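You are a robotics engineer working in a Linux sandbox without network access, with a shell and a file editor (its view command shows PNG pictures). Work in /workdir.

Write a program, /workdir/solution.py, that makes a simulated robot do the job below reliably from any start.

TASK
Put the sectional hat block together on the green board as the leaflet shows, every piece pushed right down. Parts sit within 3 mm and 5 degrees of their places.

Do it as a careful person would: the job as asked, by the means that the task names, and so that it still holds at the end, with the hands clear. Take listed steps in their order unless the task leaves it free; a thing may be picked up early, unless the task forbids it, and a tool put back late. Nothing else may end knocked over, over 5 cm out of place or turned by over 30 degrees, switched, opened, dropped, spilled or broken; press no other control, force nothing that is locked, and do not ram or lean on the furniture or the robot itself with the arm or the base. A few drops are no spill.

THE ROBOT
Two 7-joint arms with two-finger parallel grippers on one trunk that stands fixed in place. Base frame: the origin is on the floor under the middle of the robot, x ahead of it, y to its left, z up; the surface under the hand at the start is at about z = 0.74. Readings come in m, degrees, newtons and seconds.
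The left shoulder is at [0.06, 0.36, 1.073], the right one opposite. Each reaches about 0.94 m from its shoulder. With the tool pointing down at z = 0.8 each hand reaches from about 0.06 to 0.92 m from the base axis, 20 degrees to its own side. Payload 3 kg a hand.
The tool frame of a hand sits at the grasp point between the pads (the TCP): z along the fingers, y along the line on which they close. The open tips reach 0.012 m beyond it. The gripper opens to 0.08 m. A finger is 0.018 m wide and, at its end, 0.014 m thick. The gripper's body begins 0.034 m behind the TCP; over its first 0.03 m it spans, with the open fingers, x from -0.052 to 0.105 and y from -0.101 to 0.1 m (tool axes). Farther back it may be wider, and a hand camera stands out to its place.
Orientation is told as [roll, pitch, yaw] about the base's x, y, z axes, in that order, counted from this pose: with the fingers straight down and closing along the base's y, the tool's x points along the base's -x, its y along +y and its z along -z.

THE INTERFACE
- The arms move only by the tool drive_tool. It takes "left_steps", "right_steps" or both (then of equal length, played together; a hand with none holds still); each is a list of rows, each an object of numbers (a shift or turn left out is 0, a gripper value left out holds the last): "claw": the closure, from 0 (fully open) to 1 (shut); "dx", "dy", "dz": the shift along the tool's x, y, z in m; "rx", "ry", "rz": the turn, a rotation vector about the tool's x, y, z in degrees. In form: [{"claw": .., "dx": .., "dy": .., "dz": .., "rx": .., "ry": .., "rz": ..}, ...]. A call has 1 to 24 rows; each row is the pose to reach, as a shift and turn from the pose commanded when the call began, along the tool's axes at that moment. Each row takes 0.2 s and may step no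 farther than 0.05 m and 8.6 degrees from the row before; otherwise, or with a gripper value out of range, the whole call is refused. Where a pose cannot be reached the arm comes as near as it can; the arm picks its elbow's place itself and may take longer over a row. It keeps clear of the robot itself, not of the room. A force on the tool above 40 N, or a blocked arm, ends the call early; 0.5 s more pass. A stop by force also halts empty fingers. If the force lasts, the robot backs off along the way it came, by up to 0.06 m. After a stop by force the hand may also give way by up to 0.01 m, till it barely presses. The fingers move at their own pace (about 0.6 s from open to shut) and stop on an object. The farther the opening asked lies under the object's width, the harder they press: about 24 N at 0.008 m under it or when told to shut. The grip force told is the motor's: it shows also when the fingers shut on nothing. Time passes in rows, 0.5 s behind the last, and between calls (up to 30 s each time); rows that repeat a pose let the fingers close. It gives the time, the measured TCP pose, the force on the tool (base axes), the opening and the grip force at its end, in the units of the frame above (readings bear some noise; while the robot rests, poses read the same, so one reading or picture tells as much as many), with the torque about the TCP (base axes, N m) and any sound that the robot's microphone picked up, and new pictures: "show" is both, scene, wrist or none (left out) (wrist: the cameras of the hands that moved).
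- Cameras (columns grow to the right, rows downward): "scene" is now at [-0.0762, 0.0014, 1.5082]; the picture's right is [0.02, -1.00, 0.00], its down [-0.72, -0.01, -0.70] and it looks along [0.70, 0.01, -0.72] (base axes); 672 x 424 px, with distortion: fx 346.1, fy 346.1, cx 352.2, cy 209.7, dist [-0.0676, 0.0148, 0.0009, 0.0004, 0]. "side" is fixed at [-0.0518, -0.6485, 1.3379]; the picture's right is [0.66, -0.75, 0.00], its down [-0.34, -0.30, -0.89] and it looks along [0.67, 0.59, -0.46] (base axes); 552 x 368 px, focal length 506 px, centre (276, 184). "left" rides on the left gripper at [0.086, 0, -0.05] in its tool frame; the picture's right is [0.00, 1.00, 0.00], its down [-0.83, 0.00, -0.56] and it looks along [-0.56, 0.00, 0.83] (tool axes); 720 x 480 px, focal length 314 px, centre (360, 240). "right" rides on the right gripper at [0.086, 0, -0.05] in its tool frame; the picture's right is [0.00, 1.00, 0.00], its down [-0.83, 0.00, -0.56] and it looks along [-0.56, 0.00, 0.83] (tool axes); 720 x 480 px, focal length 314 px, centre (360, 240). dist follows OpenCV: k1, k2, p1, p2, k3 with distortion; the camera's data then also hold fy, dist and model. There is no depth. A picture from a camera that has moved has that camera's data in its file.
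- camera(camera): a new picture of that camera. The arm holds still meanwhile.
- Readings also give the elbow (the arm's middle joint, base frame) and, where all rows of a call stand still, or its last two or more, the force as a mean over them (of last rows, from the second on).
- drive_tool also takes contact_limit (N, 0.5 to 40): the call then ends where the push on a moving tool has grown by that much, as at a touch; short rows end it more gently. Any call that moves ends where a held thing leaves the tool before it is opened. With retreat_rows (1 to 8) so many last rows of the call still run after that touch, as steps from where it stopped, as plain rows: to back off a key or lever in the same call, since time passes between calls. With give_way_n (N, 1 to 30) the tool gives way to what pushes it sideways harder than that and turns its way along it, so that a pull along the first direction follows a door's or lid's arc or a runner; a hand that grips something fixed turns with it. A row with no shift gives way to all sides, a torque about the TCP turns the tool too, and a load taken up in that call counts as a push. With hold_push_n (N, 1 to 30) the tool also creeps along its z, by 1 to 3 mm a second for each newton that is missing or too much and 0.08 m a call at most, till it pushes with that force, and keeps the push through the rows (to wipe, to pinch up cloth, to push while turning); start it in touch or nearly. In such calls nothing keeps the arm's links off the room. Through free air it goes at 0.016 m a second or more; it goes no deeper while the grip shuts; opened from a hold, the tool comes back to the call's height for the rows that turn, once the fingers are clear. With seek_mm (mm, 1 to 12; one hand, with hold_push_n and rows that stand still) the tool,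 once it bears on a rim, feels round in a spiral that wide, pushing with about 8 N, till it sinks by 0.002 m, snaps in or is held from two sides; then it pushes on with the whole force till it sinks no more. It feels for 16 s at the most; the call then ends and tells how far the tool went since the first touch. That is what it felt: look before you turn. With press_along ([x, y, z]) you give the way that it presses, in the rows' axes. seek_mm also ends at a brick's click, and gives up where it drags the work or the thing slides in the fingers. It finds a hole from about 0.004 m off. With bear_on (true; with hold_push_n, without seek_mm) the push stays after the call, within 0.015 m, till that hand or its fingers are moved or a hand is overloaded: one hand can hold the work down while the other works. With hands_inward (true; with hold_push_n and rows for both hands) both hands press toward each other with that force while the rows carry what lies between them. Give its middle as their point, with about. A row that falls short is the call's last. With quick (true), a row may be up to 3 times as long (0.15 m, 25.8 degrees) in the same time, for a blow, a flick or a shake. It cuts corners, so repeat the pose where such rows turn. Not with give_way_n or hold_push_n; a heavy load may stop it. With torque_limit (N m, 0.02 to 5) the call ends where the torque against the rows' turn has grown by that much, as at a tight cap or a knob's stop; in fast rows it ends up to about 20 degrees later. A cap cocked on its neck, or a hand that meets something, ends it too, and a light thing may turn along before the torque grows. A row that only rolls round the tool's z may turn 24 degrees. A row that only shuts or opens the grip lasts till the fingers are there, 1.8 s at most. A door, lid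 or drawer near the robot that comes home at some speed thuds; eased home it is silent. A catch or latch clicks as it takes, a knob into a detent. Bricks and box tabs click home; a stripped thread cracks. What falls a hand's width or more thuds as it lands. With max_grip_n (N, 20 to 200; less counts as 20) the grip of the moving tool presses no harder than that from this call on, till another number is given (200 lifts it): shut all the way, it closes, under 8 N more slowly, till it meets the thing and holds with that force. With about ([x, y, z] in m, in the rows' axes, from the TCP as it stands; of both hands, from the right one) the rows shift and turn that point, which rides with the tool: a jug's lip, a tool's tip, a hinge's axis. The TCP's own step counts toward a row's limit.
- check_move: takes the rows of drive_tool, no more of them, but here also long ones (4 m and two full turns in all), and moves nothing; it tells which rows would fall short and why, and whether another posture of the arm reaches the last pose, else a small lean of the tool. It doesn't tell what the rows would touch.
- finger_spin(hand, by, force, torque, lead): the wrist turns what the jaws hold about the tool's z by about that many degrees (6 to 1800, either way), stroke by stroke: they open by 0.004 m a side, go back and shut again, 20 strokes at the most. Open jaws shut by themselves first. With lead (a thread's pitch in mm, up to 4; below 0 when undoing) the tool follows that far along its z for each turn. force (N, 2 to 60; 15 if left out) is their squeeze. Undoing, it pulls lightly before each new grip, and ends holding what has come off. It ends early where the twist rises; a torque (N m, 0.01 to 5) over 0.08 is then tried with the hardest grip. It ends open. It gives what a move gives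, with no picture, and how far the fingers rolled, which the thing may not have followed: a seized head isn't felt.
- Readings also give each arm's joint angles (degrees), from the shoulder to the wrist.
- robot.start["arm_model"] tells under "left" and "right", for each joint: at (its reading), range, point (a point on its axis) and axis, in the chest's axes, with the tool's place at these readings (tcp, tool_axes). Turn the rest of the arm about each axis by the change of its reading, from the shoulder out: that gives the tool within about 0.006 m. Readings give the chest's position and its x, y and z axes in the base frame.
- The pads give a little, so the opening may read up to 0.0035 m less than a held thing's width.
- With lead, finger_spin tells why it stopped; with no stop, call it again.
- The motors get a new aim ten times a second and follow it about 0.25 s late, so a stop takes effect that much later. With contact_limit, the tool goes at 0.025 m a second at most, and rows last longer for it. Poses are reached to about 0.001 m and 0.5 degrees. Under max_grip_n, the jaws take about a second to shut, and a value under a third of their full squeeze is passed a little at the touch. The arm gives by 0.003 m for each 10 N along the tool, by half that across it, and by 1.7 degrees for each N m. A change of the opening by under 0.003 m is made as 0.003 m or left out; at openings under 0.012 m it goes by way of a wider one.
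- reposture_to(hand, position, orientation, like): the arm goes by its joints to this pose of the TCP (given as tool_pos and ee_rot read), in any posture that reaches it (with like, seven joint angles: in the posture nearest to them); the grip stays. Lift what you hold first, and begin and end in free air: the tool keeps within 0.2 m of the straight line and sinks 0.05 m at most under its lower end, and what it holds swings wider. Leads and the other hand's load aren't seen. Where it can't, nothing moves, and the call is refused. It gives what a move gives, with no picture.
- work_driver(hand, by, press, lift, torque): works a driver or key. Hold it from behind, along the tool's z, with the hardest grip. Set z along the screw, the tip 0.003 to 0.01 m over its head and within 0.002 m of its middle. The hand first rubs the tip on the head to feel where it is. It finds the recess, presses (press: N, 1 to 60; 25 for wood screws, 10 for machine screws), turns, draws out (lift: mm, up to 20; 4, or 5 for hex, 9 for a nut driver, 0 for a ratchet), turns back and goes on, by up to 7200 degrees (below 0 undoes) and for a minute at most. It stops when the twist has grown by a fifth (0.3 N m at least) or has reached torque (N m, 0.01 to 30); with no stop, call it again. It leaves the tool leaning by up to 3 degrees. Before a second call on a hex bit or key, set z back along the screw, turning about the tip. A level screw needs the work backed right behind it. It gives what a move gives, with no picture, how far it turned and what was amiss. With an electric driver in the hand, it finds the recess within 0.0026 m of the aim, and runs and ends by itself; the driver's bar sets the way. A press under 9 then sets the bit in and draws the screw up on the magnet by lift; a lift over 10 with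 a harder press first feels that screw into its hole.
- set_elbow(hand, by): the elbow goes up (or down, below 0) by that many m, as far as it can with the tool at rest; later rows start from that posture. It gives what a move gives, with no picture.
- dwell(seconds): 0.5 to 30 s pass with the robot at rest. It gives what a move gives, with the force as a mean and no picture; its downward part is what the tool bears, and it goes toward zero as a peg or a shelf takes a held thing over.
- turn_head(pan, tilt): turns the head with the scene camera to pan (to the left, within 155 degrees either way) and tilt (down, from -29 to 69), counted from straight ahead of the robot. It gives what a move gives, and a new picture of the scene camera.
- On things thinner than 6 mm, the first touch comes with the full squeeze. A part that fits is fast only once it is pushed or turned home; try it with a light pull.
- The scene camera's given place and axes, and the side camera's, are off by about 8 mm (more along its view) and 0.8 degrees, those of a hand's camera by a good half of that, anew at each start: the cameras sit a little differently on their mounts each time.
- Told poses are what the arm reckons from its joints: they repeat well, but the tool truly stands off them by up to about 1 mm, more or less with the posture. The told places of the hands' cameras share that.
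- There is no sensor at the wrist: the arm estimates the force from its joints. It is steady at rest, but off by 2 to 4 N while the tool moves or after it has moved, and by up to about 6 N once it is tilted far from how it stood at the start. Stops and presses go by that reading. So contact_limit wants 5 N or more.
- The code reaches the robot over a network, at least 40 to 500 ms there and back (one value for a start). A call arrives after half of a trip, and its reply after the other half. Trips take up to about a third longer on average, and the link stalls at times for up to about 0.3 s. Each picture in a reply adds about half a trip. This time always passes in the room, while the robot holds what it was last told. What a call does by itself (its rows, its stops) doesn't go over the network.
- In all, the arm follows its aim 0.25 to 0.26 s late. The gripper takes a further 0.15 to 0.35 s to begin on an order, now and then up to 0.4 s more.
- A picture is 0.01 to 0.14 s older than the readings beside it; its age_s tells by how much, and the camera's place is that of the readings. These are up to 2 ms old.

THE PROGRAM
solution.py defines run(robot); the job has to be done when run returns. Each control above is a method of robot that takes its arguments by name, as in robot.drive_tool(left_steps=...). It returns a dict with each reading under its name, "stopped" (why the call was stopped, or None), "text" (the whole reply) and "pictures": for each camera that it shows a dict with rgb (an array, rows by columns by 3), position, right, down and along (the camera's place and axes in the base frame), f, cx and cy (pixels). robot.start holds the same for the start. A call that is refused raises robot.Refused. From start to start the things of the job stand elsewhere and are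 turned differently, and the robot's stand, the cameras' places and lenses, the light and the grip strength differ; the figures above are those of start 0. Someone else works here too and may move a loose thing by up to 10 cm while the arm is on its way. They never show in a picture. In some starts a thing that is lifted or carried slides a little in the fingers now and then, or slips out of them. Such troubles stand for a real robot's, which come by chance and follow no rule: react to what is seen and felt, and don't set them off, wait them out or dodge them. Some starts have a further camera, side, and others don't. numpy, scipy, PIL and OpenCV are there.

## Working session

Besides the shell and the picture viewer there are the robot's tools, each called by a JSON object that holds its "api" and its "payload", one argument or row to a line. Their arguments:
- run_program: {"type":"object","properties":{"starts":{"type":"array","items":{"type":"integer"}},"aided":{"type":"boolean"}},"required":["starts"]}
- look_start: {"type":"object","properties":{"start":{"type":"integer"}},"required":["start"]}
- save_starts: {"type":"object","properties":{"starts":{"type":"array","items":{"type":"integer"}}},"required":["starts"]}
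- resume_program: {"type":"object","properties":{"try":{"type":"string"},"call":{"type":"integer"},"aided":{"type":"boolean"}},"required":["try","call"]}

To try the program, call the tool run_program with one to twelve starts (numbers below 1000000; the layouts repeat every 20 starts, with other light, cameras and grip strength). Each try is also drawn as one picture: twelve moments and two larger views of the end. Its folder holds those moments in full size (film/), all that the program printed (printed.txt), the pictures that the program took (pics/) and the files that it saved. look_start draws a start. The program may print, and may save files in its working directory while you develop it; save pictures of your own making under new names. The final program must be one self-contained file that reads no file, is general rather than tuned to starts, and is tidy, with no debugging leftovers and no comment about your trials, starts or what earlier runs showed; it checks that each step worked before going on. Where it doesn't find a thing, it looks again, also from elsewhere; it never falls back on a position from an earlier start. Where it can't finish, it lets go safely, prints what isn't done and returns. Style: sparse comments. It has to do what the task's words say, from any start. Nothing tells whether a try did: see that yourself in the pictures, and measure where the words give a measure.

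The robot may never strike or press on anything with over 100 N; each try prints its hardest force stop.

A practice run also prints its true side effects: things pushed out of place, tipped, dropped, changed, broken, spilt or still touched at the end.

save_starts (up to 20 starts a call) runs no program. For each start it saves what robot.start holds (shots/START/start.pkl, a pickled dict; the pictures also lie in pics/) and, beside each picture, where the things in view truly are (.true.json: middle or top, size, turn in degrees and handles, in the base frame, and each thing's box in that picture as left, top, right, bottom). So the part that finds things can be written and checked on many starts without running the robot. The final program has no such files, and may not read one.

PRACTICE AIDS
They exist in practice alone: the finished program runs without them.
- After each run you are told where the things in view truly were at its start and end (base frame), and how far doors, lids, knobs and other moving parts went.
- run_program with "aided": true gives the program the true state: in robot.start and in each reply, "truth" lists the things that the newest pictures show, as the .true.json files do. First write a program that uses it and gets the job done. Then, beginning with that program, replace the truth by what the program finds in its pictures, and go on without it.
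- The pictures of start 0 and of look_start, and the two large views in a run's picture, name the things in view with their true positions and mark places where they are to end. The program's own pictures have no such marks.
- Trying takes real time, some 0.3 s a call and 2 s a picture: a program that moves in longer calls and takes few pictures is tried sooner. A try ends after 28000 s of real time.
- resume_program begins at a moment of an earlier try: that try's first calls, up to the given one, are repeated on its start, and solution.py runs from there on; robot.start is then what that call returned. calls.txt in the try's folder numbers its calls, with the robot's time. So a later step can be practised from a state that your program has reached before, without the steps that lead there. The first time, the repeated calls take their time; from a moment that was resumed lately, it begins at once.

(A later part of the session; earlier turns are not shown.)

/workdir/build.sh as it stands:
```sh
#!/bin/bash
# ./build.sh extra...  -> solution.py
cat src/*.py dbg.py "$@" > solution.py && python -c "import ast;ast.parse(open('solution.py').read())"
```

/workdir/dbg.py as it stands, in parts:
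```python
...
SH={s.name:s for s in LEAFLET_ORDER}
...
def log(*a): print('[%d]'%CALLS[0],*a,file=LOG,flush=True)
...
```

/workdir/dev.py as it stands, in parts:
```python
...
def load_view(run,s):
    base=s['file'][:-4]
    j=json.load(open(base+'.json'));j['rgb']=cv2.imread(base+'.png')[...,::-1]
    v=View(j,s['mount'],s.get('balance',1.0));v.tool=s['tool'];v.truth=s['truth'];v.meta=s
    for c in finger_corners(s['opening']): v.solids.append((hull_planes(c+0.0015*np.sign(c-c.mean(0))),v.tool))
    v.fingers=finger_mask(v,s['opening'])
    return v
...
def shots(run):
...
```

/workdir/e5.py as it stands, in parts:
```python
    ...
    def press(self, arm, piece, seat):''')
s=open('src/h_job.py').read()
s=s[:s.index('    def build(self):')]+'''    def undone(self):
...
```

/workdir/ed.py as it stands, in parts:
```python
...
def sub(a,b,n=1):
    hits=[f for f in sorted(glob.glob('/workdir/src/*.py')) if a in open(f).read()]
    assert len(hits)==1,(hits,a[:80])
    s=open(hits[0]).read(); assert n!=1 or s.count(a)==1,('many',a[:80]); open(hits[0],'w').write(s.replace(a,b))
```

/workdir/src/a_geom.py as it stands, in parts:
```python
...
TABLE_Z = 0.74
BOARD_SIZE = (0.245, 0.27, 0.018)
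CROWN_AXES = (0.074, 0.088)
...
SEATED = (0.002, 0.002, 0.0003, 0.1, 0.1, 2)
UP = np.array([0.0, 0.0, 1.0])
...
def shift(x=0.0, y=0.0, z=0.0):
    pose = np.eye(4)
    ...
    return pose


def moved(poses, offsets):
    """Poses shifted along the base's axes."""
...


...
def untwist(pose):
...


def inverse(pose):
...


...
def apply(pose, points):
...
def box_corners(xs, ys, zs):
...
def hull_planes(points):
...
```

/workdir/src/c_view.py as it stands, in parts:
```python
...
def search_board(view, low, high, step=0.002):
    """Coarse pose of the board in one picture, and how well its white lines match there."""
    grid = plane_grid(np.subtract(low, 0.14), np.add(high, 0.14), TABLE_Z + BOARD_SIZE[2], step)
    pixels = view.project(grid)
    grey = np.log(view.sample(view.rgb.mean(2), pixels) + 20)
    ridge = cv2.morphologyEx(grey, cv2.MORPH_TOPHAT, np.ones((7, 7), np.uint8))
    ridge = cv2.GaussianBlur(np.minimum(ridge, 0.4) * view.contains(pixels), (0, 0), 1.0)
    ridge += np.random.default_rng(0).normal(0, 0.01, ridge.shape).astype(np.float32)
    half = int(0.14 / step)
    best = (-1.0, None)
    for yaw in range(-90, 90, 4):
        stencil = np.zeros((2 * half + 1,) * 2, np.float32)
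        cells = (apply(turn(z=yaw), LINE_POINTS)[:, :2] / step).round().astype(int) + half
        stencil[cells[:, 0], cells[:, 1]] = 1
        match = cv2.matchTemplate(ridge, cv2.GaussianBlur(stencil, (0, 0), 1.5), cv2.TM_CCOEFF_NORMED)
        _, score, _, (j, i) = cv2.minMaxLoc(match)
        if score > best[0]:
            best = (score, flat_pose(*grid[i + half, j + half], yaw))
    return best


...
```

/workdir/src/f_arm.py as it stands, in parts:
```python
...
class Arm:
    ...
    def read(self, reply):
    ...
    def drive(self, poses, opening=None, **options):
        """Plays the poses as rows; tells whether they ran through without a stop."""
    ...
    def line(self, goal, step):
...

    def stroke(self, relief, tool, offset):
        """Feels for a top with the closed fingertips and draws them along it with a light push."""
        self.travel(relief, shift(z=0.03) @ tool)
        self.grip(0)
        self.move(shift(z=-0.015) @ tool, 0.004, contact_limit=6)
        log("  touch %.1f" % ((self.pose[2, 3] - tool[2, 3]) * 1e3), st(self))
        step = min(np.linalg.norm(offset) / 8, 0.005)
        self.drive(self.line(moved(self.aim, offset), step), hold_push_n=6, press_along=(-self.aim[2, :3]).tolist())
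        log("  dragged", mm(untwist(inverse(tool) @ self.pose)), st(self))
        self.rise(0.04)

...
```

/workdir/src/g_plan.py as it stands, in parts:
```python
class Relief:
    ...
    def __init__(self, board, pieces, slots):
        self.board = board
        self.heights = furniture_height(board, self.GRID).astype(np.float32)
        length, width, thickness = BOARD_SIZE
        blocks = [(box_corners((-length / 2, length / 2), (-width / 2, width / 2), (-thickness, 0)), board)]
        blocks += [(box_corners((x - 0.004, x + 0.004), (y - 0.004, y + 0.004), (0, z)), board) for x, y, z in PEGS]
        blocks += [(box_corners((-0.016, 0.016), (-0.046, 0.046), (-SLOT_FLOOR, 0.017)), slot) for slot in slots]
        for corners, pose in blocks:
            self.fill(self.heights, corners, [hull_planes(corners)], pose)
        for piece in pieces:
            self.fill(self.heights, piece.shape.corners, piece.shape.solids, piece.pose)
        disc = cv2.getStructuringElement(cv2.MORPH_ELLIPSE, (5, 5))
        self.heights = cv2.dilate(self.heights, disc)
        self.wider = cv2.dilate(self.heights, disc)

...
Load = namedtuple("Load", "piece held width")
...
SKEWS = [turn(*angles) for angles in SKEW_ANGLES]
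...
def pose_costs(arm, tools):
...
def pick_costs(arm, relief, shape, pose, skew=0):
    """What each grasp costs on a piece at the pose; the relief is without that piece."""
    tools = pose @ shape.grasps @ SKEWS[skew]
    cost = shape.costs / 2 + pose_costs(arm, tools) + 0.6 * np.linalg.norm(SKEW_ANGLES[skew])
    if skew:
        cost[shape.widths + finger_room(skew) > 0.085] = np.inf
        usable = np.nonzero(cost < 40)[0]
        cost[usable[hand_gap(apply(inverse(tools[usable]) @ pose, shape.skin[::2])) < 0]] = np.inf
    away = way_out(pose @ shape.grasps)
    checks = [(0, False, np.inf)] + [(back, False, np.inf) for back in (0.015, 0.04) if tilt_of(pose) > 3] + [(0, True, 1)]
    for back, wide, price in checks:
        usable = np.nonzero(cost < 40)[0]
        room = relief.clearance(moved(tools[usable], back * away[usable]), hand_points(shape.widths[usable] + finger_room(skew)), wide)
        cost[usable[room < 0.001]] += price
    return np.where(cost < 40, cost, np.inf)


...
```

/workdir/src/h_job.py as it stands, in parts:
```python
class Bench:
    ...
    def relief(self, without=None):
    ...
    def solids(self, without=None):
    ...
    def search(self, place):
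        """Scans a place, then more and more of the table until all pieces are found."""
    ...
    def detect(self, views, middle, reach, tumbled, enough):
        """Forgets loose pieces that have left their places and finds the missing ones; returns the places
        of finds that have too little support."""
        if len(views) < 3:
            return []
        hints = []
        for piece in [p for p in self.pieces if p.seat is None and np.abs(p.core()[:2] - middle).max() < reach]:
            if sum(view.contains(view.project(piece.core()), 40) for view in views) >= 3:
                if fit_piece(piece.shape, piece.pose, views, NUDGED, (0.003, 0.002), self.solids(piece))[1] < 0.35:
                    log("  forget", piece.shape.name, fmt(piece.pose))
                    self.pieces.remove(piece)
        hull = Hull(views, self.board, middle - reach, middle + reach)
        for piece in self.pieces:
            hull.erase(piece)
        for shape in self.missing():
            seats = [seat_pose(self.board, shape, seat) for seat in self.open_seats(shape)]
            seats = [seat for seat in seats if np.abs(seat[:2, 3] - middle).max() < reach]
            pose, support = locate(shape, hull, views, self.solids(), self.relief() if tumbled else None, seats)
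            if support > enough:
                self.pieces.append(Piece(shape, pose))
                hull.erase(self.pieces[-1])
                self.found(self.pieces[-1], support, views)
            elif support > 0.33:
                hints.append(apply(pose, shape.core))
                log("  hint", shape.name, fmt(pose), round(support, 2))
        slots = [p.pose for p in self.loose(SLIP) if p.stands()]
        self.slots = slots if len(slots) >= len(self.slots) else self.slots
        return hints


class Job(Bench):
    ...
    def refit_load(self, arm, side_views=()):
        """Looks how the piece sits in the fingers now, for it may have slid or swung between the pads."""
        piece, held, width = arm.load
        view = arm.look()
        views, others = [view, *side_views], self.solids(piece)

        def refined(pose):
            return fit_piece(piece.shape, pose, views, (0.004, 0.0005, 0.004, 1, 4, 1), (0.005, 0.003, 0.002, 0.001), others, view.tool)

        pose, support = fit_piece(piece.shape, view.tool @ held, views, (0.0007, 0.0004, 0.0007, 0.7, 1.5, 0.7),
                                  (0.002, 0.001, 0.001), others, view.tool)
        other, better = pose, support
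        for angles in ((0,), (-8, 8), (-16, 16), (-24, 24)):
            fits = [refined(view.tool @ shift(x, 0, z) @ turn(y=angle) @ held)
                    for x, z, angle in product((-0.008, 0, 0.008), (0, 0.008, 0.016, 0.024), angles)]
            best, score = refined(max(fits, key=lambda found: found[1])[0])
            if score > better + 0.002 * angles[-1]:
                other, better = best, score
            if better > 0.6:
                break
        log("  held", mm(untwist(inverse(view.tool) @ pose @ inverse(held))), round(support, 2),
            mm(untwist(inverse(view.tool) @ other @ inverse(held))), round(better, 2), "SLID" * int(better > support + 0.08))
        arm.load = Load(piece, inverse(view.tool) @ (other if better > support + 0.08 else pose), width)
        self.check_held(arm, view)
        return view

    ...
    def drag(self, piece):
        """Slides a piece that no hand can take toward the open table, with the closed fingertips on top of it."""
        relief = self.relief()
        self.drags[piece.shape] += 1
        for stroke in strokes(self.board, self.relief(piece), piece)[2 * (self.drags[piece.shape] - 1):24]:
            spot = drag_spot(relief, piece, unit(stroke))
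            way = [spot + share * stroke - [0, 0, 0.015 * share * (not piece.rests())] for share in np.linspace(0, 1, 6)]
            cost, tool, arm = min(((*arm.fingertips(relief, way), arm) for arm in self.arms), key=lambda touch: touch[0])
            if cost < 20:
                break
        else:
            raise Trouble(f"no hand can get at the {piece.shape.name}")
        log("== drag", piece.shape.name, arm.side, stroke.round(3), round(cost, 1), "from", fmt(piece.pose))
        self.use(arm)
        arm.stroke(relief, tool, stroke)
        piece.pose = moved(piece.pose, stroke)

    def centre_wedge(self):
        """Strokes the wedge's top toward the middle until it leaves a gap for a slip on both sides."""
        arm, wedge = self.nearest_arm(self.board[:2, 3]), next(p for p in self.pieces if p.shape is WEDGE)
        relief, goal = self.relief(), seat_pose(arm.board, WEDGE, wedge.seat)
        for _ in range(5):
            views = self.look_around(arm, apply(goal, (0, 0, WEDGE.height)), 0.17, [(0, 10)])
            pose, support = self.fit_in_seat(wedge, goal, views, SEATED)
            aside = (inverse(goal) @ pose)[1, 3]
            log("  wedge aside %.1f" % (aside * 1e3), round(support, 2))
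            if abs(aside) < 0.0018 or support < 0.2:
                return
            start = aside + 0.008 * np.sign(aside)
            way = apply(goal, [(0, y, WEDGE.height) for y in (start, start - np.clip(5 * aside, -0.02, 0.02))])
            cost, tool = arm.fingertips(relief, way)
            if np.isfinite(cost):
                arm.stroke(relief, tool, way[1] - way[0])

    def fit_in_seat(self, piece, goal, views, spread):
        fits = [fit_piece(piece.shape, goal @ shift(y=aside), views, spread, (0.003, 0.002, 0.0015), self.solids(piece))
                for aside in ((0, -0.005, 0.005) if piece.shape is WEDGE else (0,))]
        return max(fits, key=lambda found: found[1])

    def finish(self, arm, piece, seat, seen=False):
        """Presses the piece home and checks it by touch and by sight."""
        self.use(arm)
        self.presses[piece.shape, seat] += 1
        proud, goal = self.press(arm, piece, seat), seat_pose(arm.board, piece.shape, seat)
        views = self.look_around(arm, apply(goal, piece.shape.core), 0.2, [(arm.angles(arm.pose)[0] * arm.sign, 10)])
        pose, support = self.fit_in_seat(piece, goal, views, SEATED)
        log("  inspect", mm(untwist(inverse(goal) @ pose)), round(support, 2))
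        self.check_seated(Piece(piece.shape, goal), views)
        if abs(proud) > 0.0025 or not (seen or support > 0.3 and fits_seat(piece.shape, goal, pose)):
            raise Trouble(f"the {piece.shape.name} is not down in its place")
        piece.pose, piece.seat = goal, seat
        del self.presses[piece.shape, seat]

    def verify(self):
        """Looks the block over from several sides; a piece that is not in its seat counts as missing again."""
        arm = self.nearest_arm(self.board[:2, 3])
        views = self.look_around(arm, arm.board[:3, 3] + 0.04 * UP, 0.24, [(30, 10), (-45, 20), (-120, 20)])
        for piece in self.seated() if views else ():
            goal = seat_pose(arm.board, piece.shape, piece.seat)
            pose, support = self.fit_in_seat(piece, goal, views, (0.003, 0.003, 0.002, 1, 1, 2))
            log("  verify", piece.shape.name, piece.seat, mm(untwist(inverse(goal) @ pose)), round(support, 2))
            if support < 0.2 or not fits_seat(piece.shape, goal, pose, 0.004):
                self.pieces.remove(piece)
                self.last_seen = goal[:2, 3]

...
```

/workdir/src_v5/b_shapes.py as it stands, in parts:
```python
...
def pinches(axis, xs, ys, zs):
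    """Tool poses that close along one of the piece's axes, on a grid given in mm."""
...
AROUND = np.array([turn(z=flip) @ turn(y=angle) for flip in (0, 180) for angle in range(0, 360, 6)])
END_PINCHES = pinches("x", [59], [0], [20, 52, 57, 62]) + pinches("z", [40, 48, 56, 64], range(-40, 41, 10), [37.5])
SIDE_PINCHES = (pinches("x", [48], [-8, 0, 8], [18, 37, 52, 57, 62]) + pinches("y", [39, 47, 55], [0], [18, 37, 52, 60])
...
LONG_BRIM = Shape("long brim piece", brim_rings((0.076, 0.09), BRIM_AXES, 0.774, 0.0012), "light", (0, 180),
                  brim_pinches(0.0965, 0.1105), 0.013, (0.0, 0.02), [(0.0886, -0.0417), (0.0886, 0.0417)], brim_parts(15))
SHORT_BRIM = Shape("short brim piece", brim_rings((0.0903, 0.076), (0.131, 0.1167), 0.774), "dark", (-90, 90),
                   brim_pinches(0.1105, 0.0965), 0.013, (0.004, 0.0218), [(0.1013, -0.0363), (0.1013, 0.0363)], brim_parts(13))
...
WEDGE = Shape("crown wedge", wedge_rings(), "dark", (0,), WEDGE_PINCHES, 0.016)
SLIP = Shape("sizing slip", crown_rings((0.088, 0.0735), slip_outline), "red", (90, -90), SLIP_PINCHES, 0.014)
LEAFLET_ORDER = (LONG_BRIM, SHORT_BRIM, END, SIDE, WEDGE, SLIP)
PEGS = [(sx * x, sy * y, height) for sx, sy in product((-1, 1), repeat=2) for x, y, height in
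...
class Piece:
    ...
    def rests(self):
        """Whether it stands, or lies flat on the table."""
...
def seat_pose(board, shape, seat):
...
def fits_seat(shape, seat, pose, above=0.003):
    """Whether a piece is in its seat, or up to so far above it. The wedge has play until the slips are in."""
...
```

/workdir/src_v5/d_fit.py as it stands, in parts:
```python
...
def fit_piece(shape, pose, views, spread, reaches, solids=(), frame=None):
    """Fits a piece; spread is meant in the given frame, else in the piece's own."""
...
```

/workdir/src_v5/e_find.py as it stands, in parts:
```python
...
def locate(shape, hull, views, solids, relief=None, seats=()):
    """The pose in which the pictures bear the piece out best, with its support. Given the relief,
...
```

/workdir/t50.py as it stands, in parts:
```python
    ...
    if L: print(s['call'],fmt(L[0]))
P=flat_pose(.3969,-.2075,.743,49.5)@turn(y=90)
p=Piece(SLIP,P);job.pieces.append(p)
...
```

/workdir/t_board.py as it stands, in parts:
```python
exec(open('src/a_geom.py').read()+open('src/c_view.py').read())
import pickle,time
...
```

View /workdir/tmp/m.png

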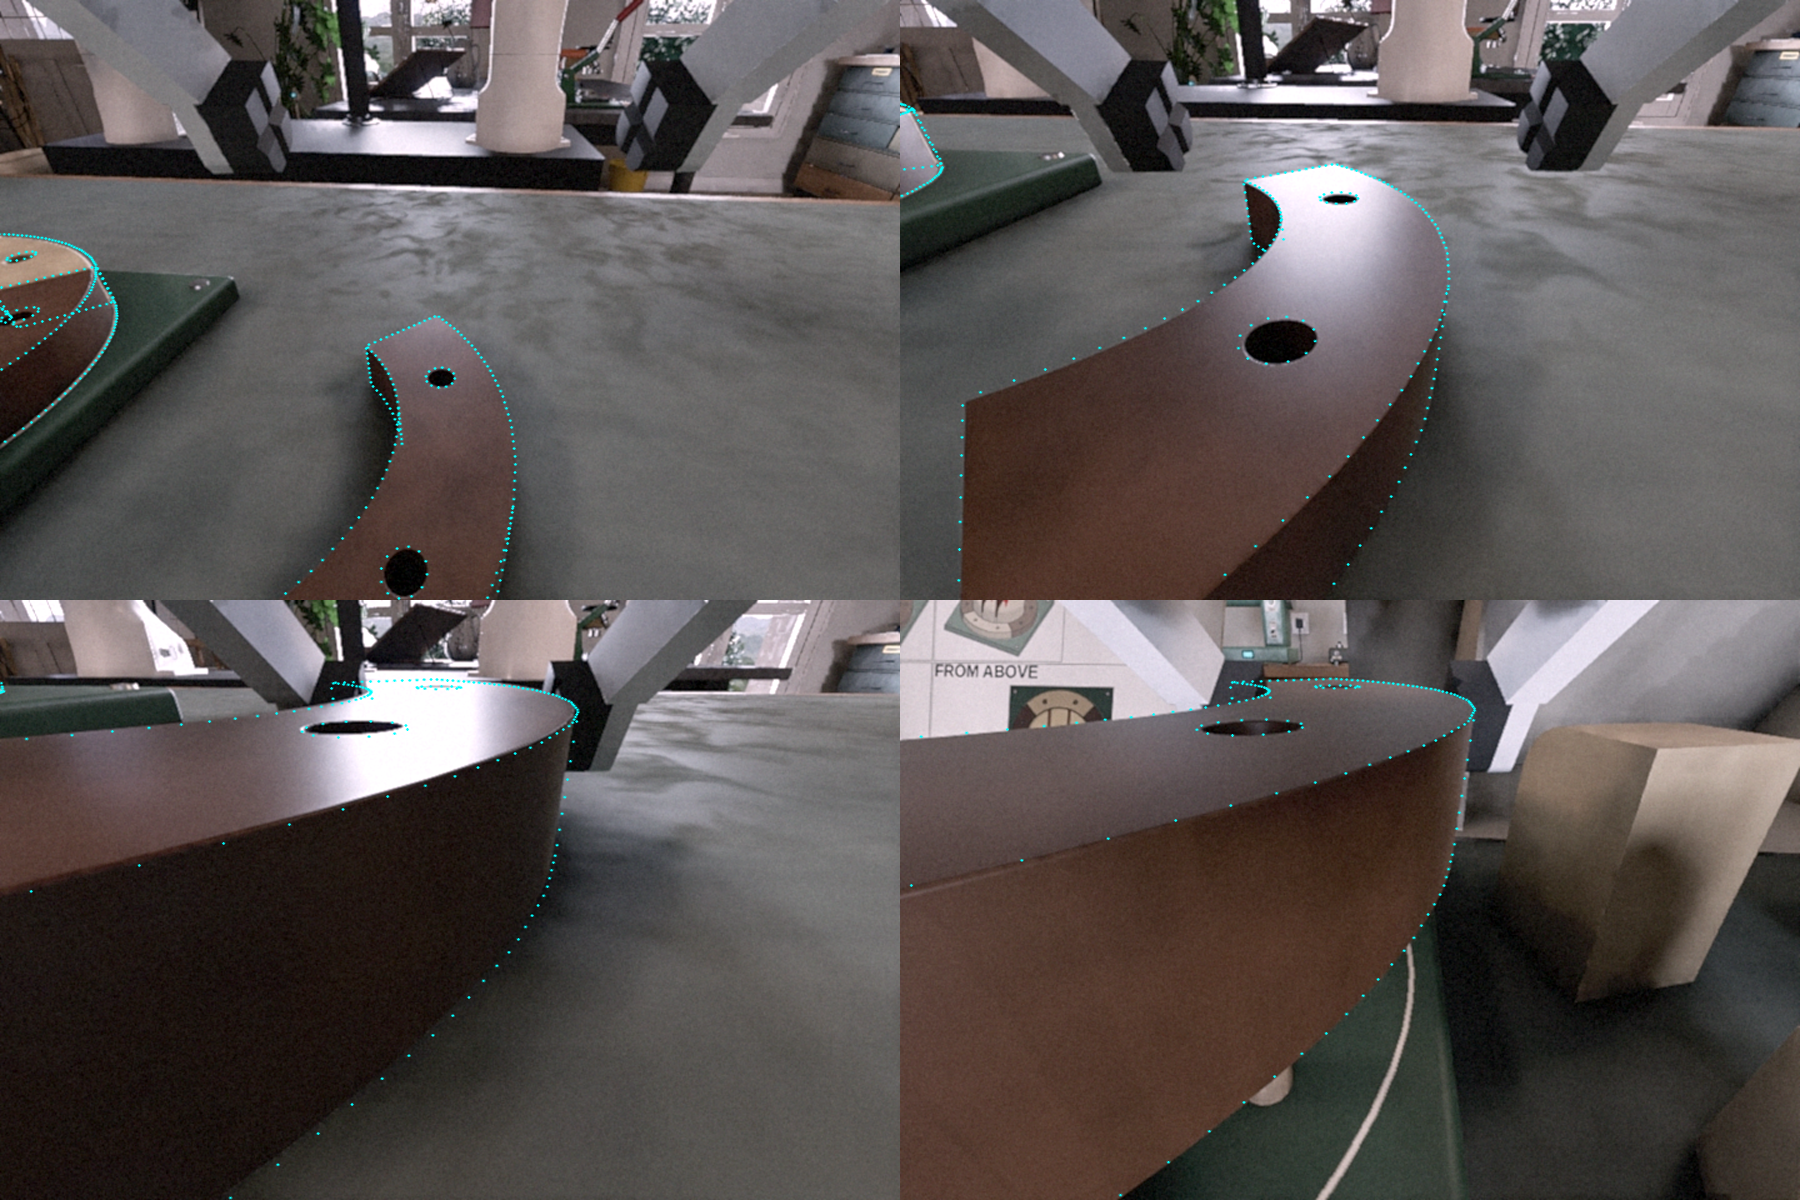

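```bash
cd /workdir && cat > t52.py <<'E'
import glob,re,ast,numpy as np
for f in sorted(glob.glob('runs/02[6-9]*/log.txt')+glob.glob('runs/03[0-2]*/log.txt')):
    L=open(f).read().split('\n');name=''
    for i,l in enumerate(L):
        m=re.search(r'== (\w+ \w+)',l)
        if m: name=m.group(1)
        m=re.search(r'held (\[.*?\]) ([\d.]+) (\[.*?\]) ([\d.]+) SLID',l)
        if m:
            a,s,b,t=[ast.literal_eval(x) for x in m.groups()]
            if np.abs(np.subtract(a,b)).max()>1.5:
                nx=[x for x in L[i+1:i+14] if 'down early' in x]
                print(f[5:-8],l.split()[0],name,s,t,b,'|',L[i+1][6:70] if 'truth' in L[i+1] else '','|',re.search(r'early (\S+ \[.*?\])',nx[0]).group(1)[:26] if nx else '')
E
python t52.py
```

```text
026_start7 [437] sizing slip 0.71 0.81 [1.1, -0.0, -0.4, 0.1, -2.1, -0.2] |     truth d [-0.0, 0.7, 0.5] yaw 0.4 tilt 0/2.1 | 12.8 [0.1, -0.4, 74.3, 0.2
026_start7 [442] sizing slip 0.65 0.73 [7.4, 0.1, 0.4, -0.1, -3.1, -0.0] |     truth d [6.9, -0.4, -0.6] yaw 0.4 tilt 1/3.3 | 13.6 [0.7, -2.3, 74.5, -0.
026_start7 [449] sizing slip 0.74 0.82 [-5.8, -0.1, -3.1, 0.5, -5.2, 0.2] |     truth d [-1.3, -0.3, 2.5] yaw -0.1 tilt 3/5.6 | 15.5 [2.1, -1.4, 75.6, -0.
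026_start7 [624] sizing slip 0.66 0.83 [-7.1, -0.3, 3.2, 0.2, 4.1, 0.1] |     truth d [-4.8, 1.8, 0.0] yaw -1.3 tilt 45/44.9 | 10.5 [-1.3, 1.7, 71.5, 0.3
028_start59 [286] crown side 0.05 0.33 [-5.3, -0.0, 12.0, 0.1, 21.7, -0.0] |     truth d [1.2, -1.8, 6.1] yaw 0.8 tilt 0/21.7 | 0.0 [-0.4, 0.1, -0.0, -0.0
028_start59 [288] crown side 0.21 0.4 [8.9, -0.4, 9.0, -0.3, -13.3, 0.6] |     truth d [1.7, -1.1, -0.5] yaw 0.5 tilt 14/13.6 | 0.0 [-0.4, 0.1, -0.0, -0.0
030_start59 [515] sizing slip 0.34 0.65 [-0.5, -0.2, -1.2, 1.6, -2.4, 0.4] |     truth d [0.0, -0.2, 0.9] yaw -0.2 tilt 3/2.9 | 15.0 [-2.8, -1.1, 75.8, -0
030_start59 [562] sizing slip 0.45 0.66 [-7.8, 0.1, -0.8, -1.7, -0.5, -0.4] |     truth d [5.5, -5.8, -2.2] yaw -0.1 tilt 0/1.8 | 
032_start111 [341] sizing slip 0.57 0.74 [-0.1, -0.1, 6.1, 0.5, -0.6, -0.1] |  | 
032_start113 [246] crown side 0.37 0.84 [0.4, -0.1, 1.0, 4.5, -0.4, 2.4] |  | 0.0 [0.1, -0.1, 0.2, 0.2, 
032_start115 [156] short brim 0.25 0.35 [7.1, 2.3, -5.1, -1.5, 4.3, 0.9] |  | 2.6 [1.0, 1.0, 23.0, 0.2, 
032_start115 [162] short brim 0.12 0.42 [1.5, 1.3, -2.6, -4.2, 3.6, -0.2] |  | 6.5 [1.1, 0.5, 25.0, 0.1, 
032_start115 [170] short brim 0.11 0.49 [0.7, -0.2, 0.2, 1.0, 3.3, 0.9] |  | 11.8 [0.7, 0.6, 23.7, 0.1,
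032_start115 [178] short brim 0.1 0.52 [1.0, -0.2, -1.0, 0.3, 1.8, 0.9] |  | 15.3 [0.9, -0.4, 24.4, 0.2
032_start115 [411] sizing slip 0.5 0.76 [1.0, -0.2, -2.6, -2.5, 0.5, 0.1] |  | 14.5 [-0.3, 0.3, 14.9, 0.0
```

```bash
cd /workdir && cat > t53.py <<'E'
exec(open('t_p2.py').read().split("if __name__")[0])
import itertools
for d in sorted(glob.glob('runs/032_start*')):
    S=[s for s in shots(d) if s['tag']=='verify']
    if not S: continue
    S=S[:3];views=[load_view(0,s) for s in S];b=S[0]['board']
    P=[Piece(SH[a],p,c) for a,p,c in S[0]['pieces']]
    out=[]
    for p in P:
        if p.seat is None: continue
        goal=seat_pose(b,p.shape,p.seat);sol=[x for q in P if q is not p for x in q.solids()]
        r=[]
        for spread in (SEATED,(0.003,0.003,0.002,1,1,2)):
            pose,s=max([fit_piece(p.shape,goal@shift(y=a),views,spread,(0.003,0.002,0.0015),sol) for a in ((0,-.005,.005) if p.shape is WEDGE else (0,))],key=lambda f:f[1])
            e=untwist(inverse(goal)@pose);r+=[s,np.hypot(*e[:2])*1e3,e[2]*1e3]
        if p.shape not in (LONG_BRIM,SHORT_BRIM): out.append('%s %.2f %.1f|%.2f %.1f z%.1f'%(p.shape.name.split()[1][:4],r[0],r[1],r[3],r[4],r[5]))
    print(d[-3:],'; '.join(out))
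E
python t53.py
```

```text
110 end 0.62 0.5|0.70 1.0 z1.4; end 0.48 0.7|0.53 0.6 z1.5; side 0.58 0.2|0.62 0.9 z1.0; side 0.49 0.6|0.53 0.5 z1.6; wedg 0.55 1.0|0.60 1.4 z2.2
111 end 0.54 0.1|0.54 0.2 z0.9; end 0.54 0.5|0.56 0.5 z1.0; side 0.43 0.6|0.43 1.2 z0.3; side 0.47 0.6|0.48 1.0 z0.4; slip 0.53 0.8|0.57 0.6 z3.2; wedg 0.49 1.1|0.61 1.1 z2.9; slip 0.52 2.3|0.55 2.2 z1.6
113 end 0.52 0.4|0.54 0.6 z1.2; end 0.59 0.7|0.63 1.0 z1.0; side 0.52 0.5|0.67 0.9 z1.2; side 0.46 0.7|0.57 0.8 z0.7; slip 0.54 1.8|0.58 1.5 z2.0; slip 0.55 2.0|0.58 1.9 z1.5; wedg 0.46 1.0|0.58 1.5 z3.6
114 end 0.60 0.5|0.62 1.0 z0.8; end 0.50 0.6|0.53 0.6 z1.1; side 0.61 0.7|0.57 1.6 z0.2; side 0.61 0.6|0.61 1.0 z0.3; slip 0.50 1.7|0.45 0.7 z4.7; slip 0.60 1.5|0.61 1.8 z0.8; wedg 0.62 1.7|0.76 2.3 z0.7
115 end 0.55 0.7|0.58 1.3 z0.6; end 0.57 0.9|0.60 1.3 z0.8; side 0.47 0.4|0.49 0.8 z0.2; side 0.56 0.5|0.57 0.7 z0.4; slip 0.56 2.5|0.56 2.5 z0.6; slip 0.45 2.4|0.43 2.2 z1.4; wedg 0.65 0.9|0.64 1.0 z0.0
116 end 0.50 0.9|0.50 0.9 z0.5; side 0.75 0.8|0.74 0.7 z-0.0; side 0.63 0.9|0.63 1.1 z-0.1; slip 0.65 1.8|0.70 2.2 z-0.6; slip 0.56 1.9|0.56 2.0 z-0.2; wedg 0.63 1.5|0.72 0.7 z1.9; end 0.49 0.4|0.50 0.6 z0.4
117 end 0.53 1.0|0.52 1.8 z0.5; end 0.62 0.4|0.66 0.8 z1.0; side 0.54 0.6|0.54 0.8 z0.5; side 0.74 0.5|0.72 0.7 z0.7; slip 0.41 1.1|0.49 0.8 z3.0; wedg 0.54 0.8|0.66 1.1 z2.5; slip 0.59 1.8|0.64 1.3 z0.3
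118 end 0.59 0.4|0.59 0.6 z0.9; end 0.52 1.0|0.53 0.9 z1.1; side 0.57 0.7|0.60 0.1 z0.6; side 0.54 1.0|0.50 1.1 z0.4; slip 0.42 0.3|0.44 0.5 z3.6; slip 0.58 2.0|0.61 1.6 z1.5; wedg 0.59 0.6|0.67 0.5 z2.2
119 end 0.48 0.5|0.56 1.1 z0.4; end 0.58 0.3|0.62 0.6 z0.9; side 0.55 0.8|0.58 1.5 z0.5; slip 0.54 1.6|0.56 1.8 z0.9; slip 0.62 1.8|0.63 1.7 z-0.1; wedg 0.59 1.0|0.70 1.4 z2.3; side 0.56 0.9|0.64 1.6 z0.9
```

```bash
cd /workdir && cat > /tmp/p.py <<'E'
from ed import sub
sub('src/g_plan.py','''    tools = pose @ shape.grasps @ SKEWS[skew]
    cost = shape.costs / 2 + pose_costs(arm, tools) + 0.6''','''    pose = moved(pose, max(TABLE_Z - apply(pose, shape.corners)[:, 2].min(), 0) * UP)
    tools = pose @ shape.grasps @ SKEWS[skew]
    cost = shape.costs / 2 + pose_costs(arm, tools) + 0.6''')
sub('src/f_arm.py','''    def stroke(self, relief, tool, offset):
        """Feels for a top with the closed fingertips and draws them along it with a light push."""''','''    def stroke(self, relief, tool, offset, level=True):
        """Feels for a top with the closed fingertips and draws them along it with a light push."""''')
sub('src/f_arm.py','''        self.drive(self.line(moved(self.aim, offset), step), hold_push_n=6, press_along=(-self.aim[2, :3]).tolist())
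''','''        if level:
            self.drive(self.line(moved(self.pose, offset - 0.0015 * UP), step))
        else:
            self.drive(self.line(moved(self.aim, offset), step), 0, hold_push_n=6, press_along=(-self.aim[2, :3]).tolist())
''')
sub('src/h_job.py','arm.stroke(relief, tool, stroke)','arm.stroke(relief, tool, stroke, piece.rests())')
sub('src/h_job.py','''        arm.load = Load(piece, inverse(view.tool) @ (other if better > support + 0.08 else pose), width)
''','''        slid = better > max(support + 0.08, min(1.7 * support, 0.5))
        arm.load = Load(piece, inverse(view.tool) @ (other if slid else pose), width)
''')
sub('src/h_job.py','"SLID" * int(better > support + 0.08)','"SLID" * int(better > max(support + 0.08, min(1.7 * support, 0.5)))')
sub('src/h_job.py','''    def fit_in_seat(self, piece, goal, views, spread):
        fits = [fit_piece(piece.shape, goal @ shift(y=aside), views, spread,''','''    def fit_in_seat(self, piece, goal, views):
        fits = [fit_piece(piece.shape, goal @ shift(y=aside), views, SEATED,''')
sub('src/h_job.py','self.fit_in_seat(wedge, goal, views, SEATED)','self.fit_in_seat(wedge, goal, views)')
sub('src/h_job.py','self.fit_in_seat(piece, goal, views, SEATED)','self.fit_in_seat(piece, goal, views)')
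sub('src/h_job.py','self.fit_in_seat(piece, goal, views, (0.003, 0.003, 0.002, 1, 1, 2))','self.fit_in_seat(piece, goal, views)')
sub('src/h_job.py','if support < 0.2 or not fits_seat(piece.shape, goal, pose, 0.004):','if support < 0.25 or not fits_seat(piece.shape, goal, pose):')
sub('src/h_job.py','''            pose, support = locate(shape, hull, views, self.solids(), self.relief() if tumbled else None, seats)
''','''            solids = [*self.solids(), (hull_planes(BOARD_CORNERS), self.board)]
            pose, support = locate(shape, hull, views, solids, self.relief() if tumbled else None, seats)
''')
sub('src/g_plan.py','''        length, width, thickness = BOARD_SIZE
        blocks = [(box_corners((-length / 2, length / 2), (-width / 2, width / 2), (-thickness, 0)), board)]
''','''        blocks = [(BOARD_CORNERS, board)]
''')
sub('src/b_shapes.py','''LEAFLET_ORDER = (''','''BOARD_CORNERS = box_corners((-0.1225, 0.1225), (-0.135, 0.135), (-BOARD_HEIGHT, 0))
LEAFLET_ORDER = (''')
sub('src/a_geom.py','BOARD_SIZE = (0.245, 0.27, 0.018)','BOARD_HEIGHT = 0.018')
sub('src/b_shapes.py','pinches("x", [59], [0], [20, 52, 57, 62])','pinches("x", [59], [0], [20, 52, 57, 62, 67])')
E
python /tmp/p.py; sed -i 's/BOARD_SIZE\[2\]/BOARD_HEIGHT/g' src/*.py; grep -n BOARD_SIZE src/*.py *.py | grep -v "^final\|^solution\|^t[0-9_]" | head; python t51.py | sed -n '13,32p'; sed -i 's/-.2075,.743,49.5/-.2075,.7424,49.5/' t50.py; python t50.py | tail -3
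```

```text
src/a_geom.py:14:BOARD_SIZE = (0.245, 0.27, 0.018)
src/g_plan.py:11:        length, width, thickness = BOARD_SIZE
(521.6 -381.3 740.4) yaw -89.9 tilt -0.0 -0.0
left [0 0 0 0 0 0 0 0 0] [inf inf inf inf inf inf inf inf inf]
   inf [-0.  0. 20.] 0 [  0.  -0. 168.] 0.058
   inf [-0.  0. 20.] 0 [ -0.  -0. 174.] 0.058
   inf [-0.  0. 20.] 0 [  66.   98. -151.] 0.058
   inf [-0.  0. 20.] 0 [   0.    1. -174.] 0.058
right [0 0 0 0 0 0 0 0 0] [inf inf inf inf inf inf inf inf inf]
   inf [-0.  0. 20.] 0 [  0.  -0. 168.] 0.058
   inf [-0.  0. 20.] 0 [ -0.  -0. 174.] 0.058
   inf [-0.  0. 20.] 0 [  66.   98. -151.] 0.058
   inf [-0.  0. 20.] 0 [   0.    1. -174.] 0.058
90 left 42 0.10936300530771141
90 right 42 0.10936300530771141
inf 0.17391061782836914
-90 left 42 0.10936300530771141
-90 right 42 0.10936300530771141
inf 0.03827548027038574
(489.9 -291.6 740.1) yaw -96.7 tilt 0.0 0.0
left [26 12  8 17 17 11 11  0  0] [ 0.4 10.4 10.4  7.3  7.3 13.7 13.7  inf  inf]
   0.4 [-0.  0. 62.] 0 [-7. -1. -6.] 0.058
-90 left 51 3.085337364515415
-90 right 73 2.989515260030492
inf 0.05267214775085449Traceback (most recent call last):
  File "/tmp/p.py", line 2, in <module>
    sub('src/g_plan.py','''    tools = pose @ shape.grasps @ SKEWS[skew]
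    ~~~^^^^^^^^^^^^^^^^^^^^^^^^^^^^^^^^^^^^^^^^^^^^^^^^^^^^^^^^^^^^^^^^^
        cost = shape.costs / 2 + pose_costs(arm, tools) + 0.6''','''    pose = moved(pose, max(TABLE_Z - apply(pose, shape.corners)[:, 2].min(), 0) * UP)
        ^^^^^^^^^^^^^^^^^^^^^^^^^^^^^^^^^^^^^^^^^^^^^^^^^^^^^^^^^^^^^^^^^^^^^^^^^^^^^^^^^^^^^^^^^^^^^^^^^^^^^^^^^^^^^^^^^^^^^^^^^^^^^^^^^^^^^^^^^^^^^^^^^
        tools = pose @ shape.grasps @ SKEWS[skew]
        ^^^^^^^^^^^^^^^^^^^^^^^^^^^^^^^^^^^^^^^^^
        cost = shape.costs / 2 + pose_costs(arm, tools) + 0.6''')
        ^^^^^^^^^^^^^^^^^^^^^^^^^^^^^^^^^^^^^^^^^^^^^^^^^^^^^^^^^
  File "/workdir/ed.py", line 4, in sub
    assert len(hits)==1,(hits,a[:80])
           ^^^^^^^^^^^^
AssertionError: ([], 'src/g_plan.py')
```

```bash
cd /workdir && cat ed.py; sed -i "s/^sub('src\/[a-z_]*\.py',/sub(/" /tmp/p.py && PYTHONPATH=. python /tmp/p.py; grep -n BOARD_SIZE src/*.py; python t51.py | sed -n '13,32p'; python t50.py | tail -3
```

```text
import glob
def sub(a,b,n=1):
    hits=[f for f in sorted(glob.glob('/workdir/src/*.py')) if a in open(f).read()]
    assert len(hits)==1,(hits,a[:80])
    s=open(hits[0]).read(); assert n!=1 or s.count(a)==1,('many',a[:80]); open(hits[0],'w').write(s.replace(a,b))
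(521.6 -381.3 740.4) yaw -89.9 tilt -0.0 -0.0
left [0 0 0 0 0 0 0 0 0] [inf inf inf inf inf inf inf inf inf]
   inf [-0.  0. 20.] 0 [  0.  -0. 168.] 0.058
   inf [-0.  0. 20.] 0 [ -0.  -0. 174.] 0.058
   inf [-0.  0. 20.] 0 [  66.   98. -151.] 0.058
   inf [-0.  0. 20.] 0 [   0.    1. -174.] 0.058
right [0 0 0 0 0 0 0 0 0] [inf inf inf inf inf inf inf inf inf]
   inf [-0.  0. 20.] 0 [  0.  -0. 168.] 0.058
   inf [-0.  0. 20.] 0 [ -0.  -0. 174.] 0.058
   inf [-0.  0. 20.] 0 [  66.   98. -151.] 0.058
   inf [-0.  0. 20.] 0 [   0.    1. -174.] 0.058
90 left 64 0.10936300530771141
90 right 64 0.10936300530771141
inf 0.19075441360473633
-90 left 62 0.10936300530771141
-90 right 64 0.10936300530771141
inf 0.03291034698486328
(489.9 -291.6 740.1) yaw -96.7 tilt 0.0 0.0
left [40 26 22 25 26 20 20  0  0] [ 0.4 10.4 10.4  7.3  7.3 13.7 13.7  inf  inf]
   0.4 [-0.  0. 62.] 0 [-7. -1. -6.] 0.058
-90 left 51 3.085337364515415
-90 right 73 2.989515260030492
45.54284472298833 0.21211957931518555
```

```bash
cd /workdir && sed -i 's/^sh=END/sh=END;job.pieces.remove(job.loose(END)[1])/' t51.py && python t51.py | sed -n '13,32p'; grep -n "== crown end\|== drag" runs/032_start116/log.txt | cut -c1-200
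```

```text
(521.6 -381.3 740.4) yaw -89.9 tilt -0.0 -0.0
left [0 0 0 0 0 0 0 0 0] [inf inf inf inf inf inf inf inf inf]
   inf [-0.  0. 20.] 0 [  0.  -0. 168.] 0.058
   inf [-0.  0. 20.] 0 [ -0.  -0. 174.] 0.058
   inf [-0.  0. 20.] 0 [  66.   98. -151.] 0.058
   inf [-0.  0. 20.] 0 [   0.    1. -174.] 0.058
right [0 0 0 0 0 0 0 0 0] [inf inf inf inf inf inf inf inf inf]
   inf [-0.  0. 20.] 0 [  0.  -0. 168.] 0.058
   inf [-0.  0. 20.] 0 [ -0.  -0. 174.] 0.058
   inf [-0.  0. 20.] 0 [  66.   98. -151.] 0.058
   inf [-0.  0. 20.] 0 [   0.    1. -174.] 0.058
90 left 64 0.10936300530771141
90 right 64 0.10936300530771141
inf 0.24415278434753418
-90 left 62 0.10936300530771141
-90 right 64 0.10936300530771141
inf 0.03978872299194336
57:[160] == crown end piece seat -90 right cost 0.9 G [0, 0, 62] ax 0 tool [-7, -1, -6] skew 0  from (489.9 -291.7 740.3) yaw -96.9 tilt -0.0 -0.0
66:[184] == drag crown end piece right [-0.05   0.087  0.   ] 0.0 from (521.6 -381.3 740.4) yaw -89.9 tilt -0.0 -0.0
73:[200] == drag crown end piece right [-0.071  0.071  0.   ] 0.0 from (522.0 -380.3 739.5) yaw -89.9 tilt 0.0 -0.0
80:[216] == crown end piece seat 90 right cost 0.2 G [0, 0, 52] ax 0 tool [-3, 0, 0] skew 0  from (490.1 -347.2 739.8) yaw -93.3 tilt 0.0 -0.0
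```

```bash
cd /workdir && python -c "
from ed import sub
sub('[20, 52, 57, 62, 67]','[20, 52, 57, 62]')" && ./build.sh aid.py
```

```text
(no output)
```

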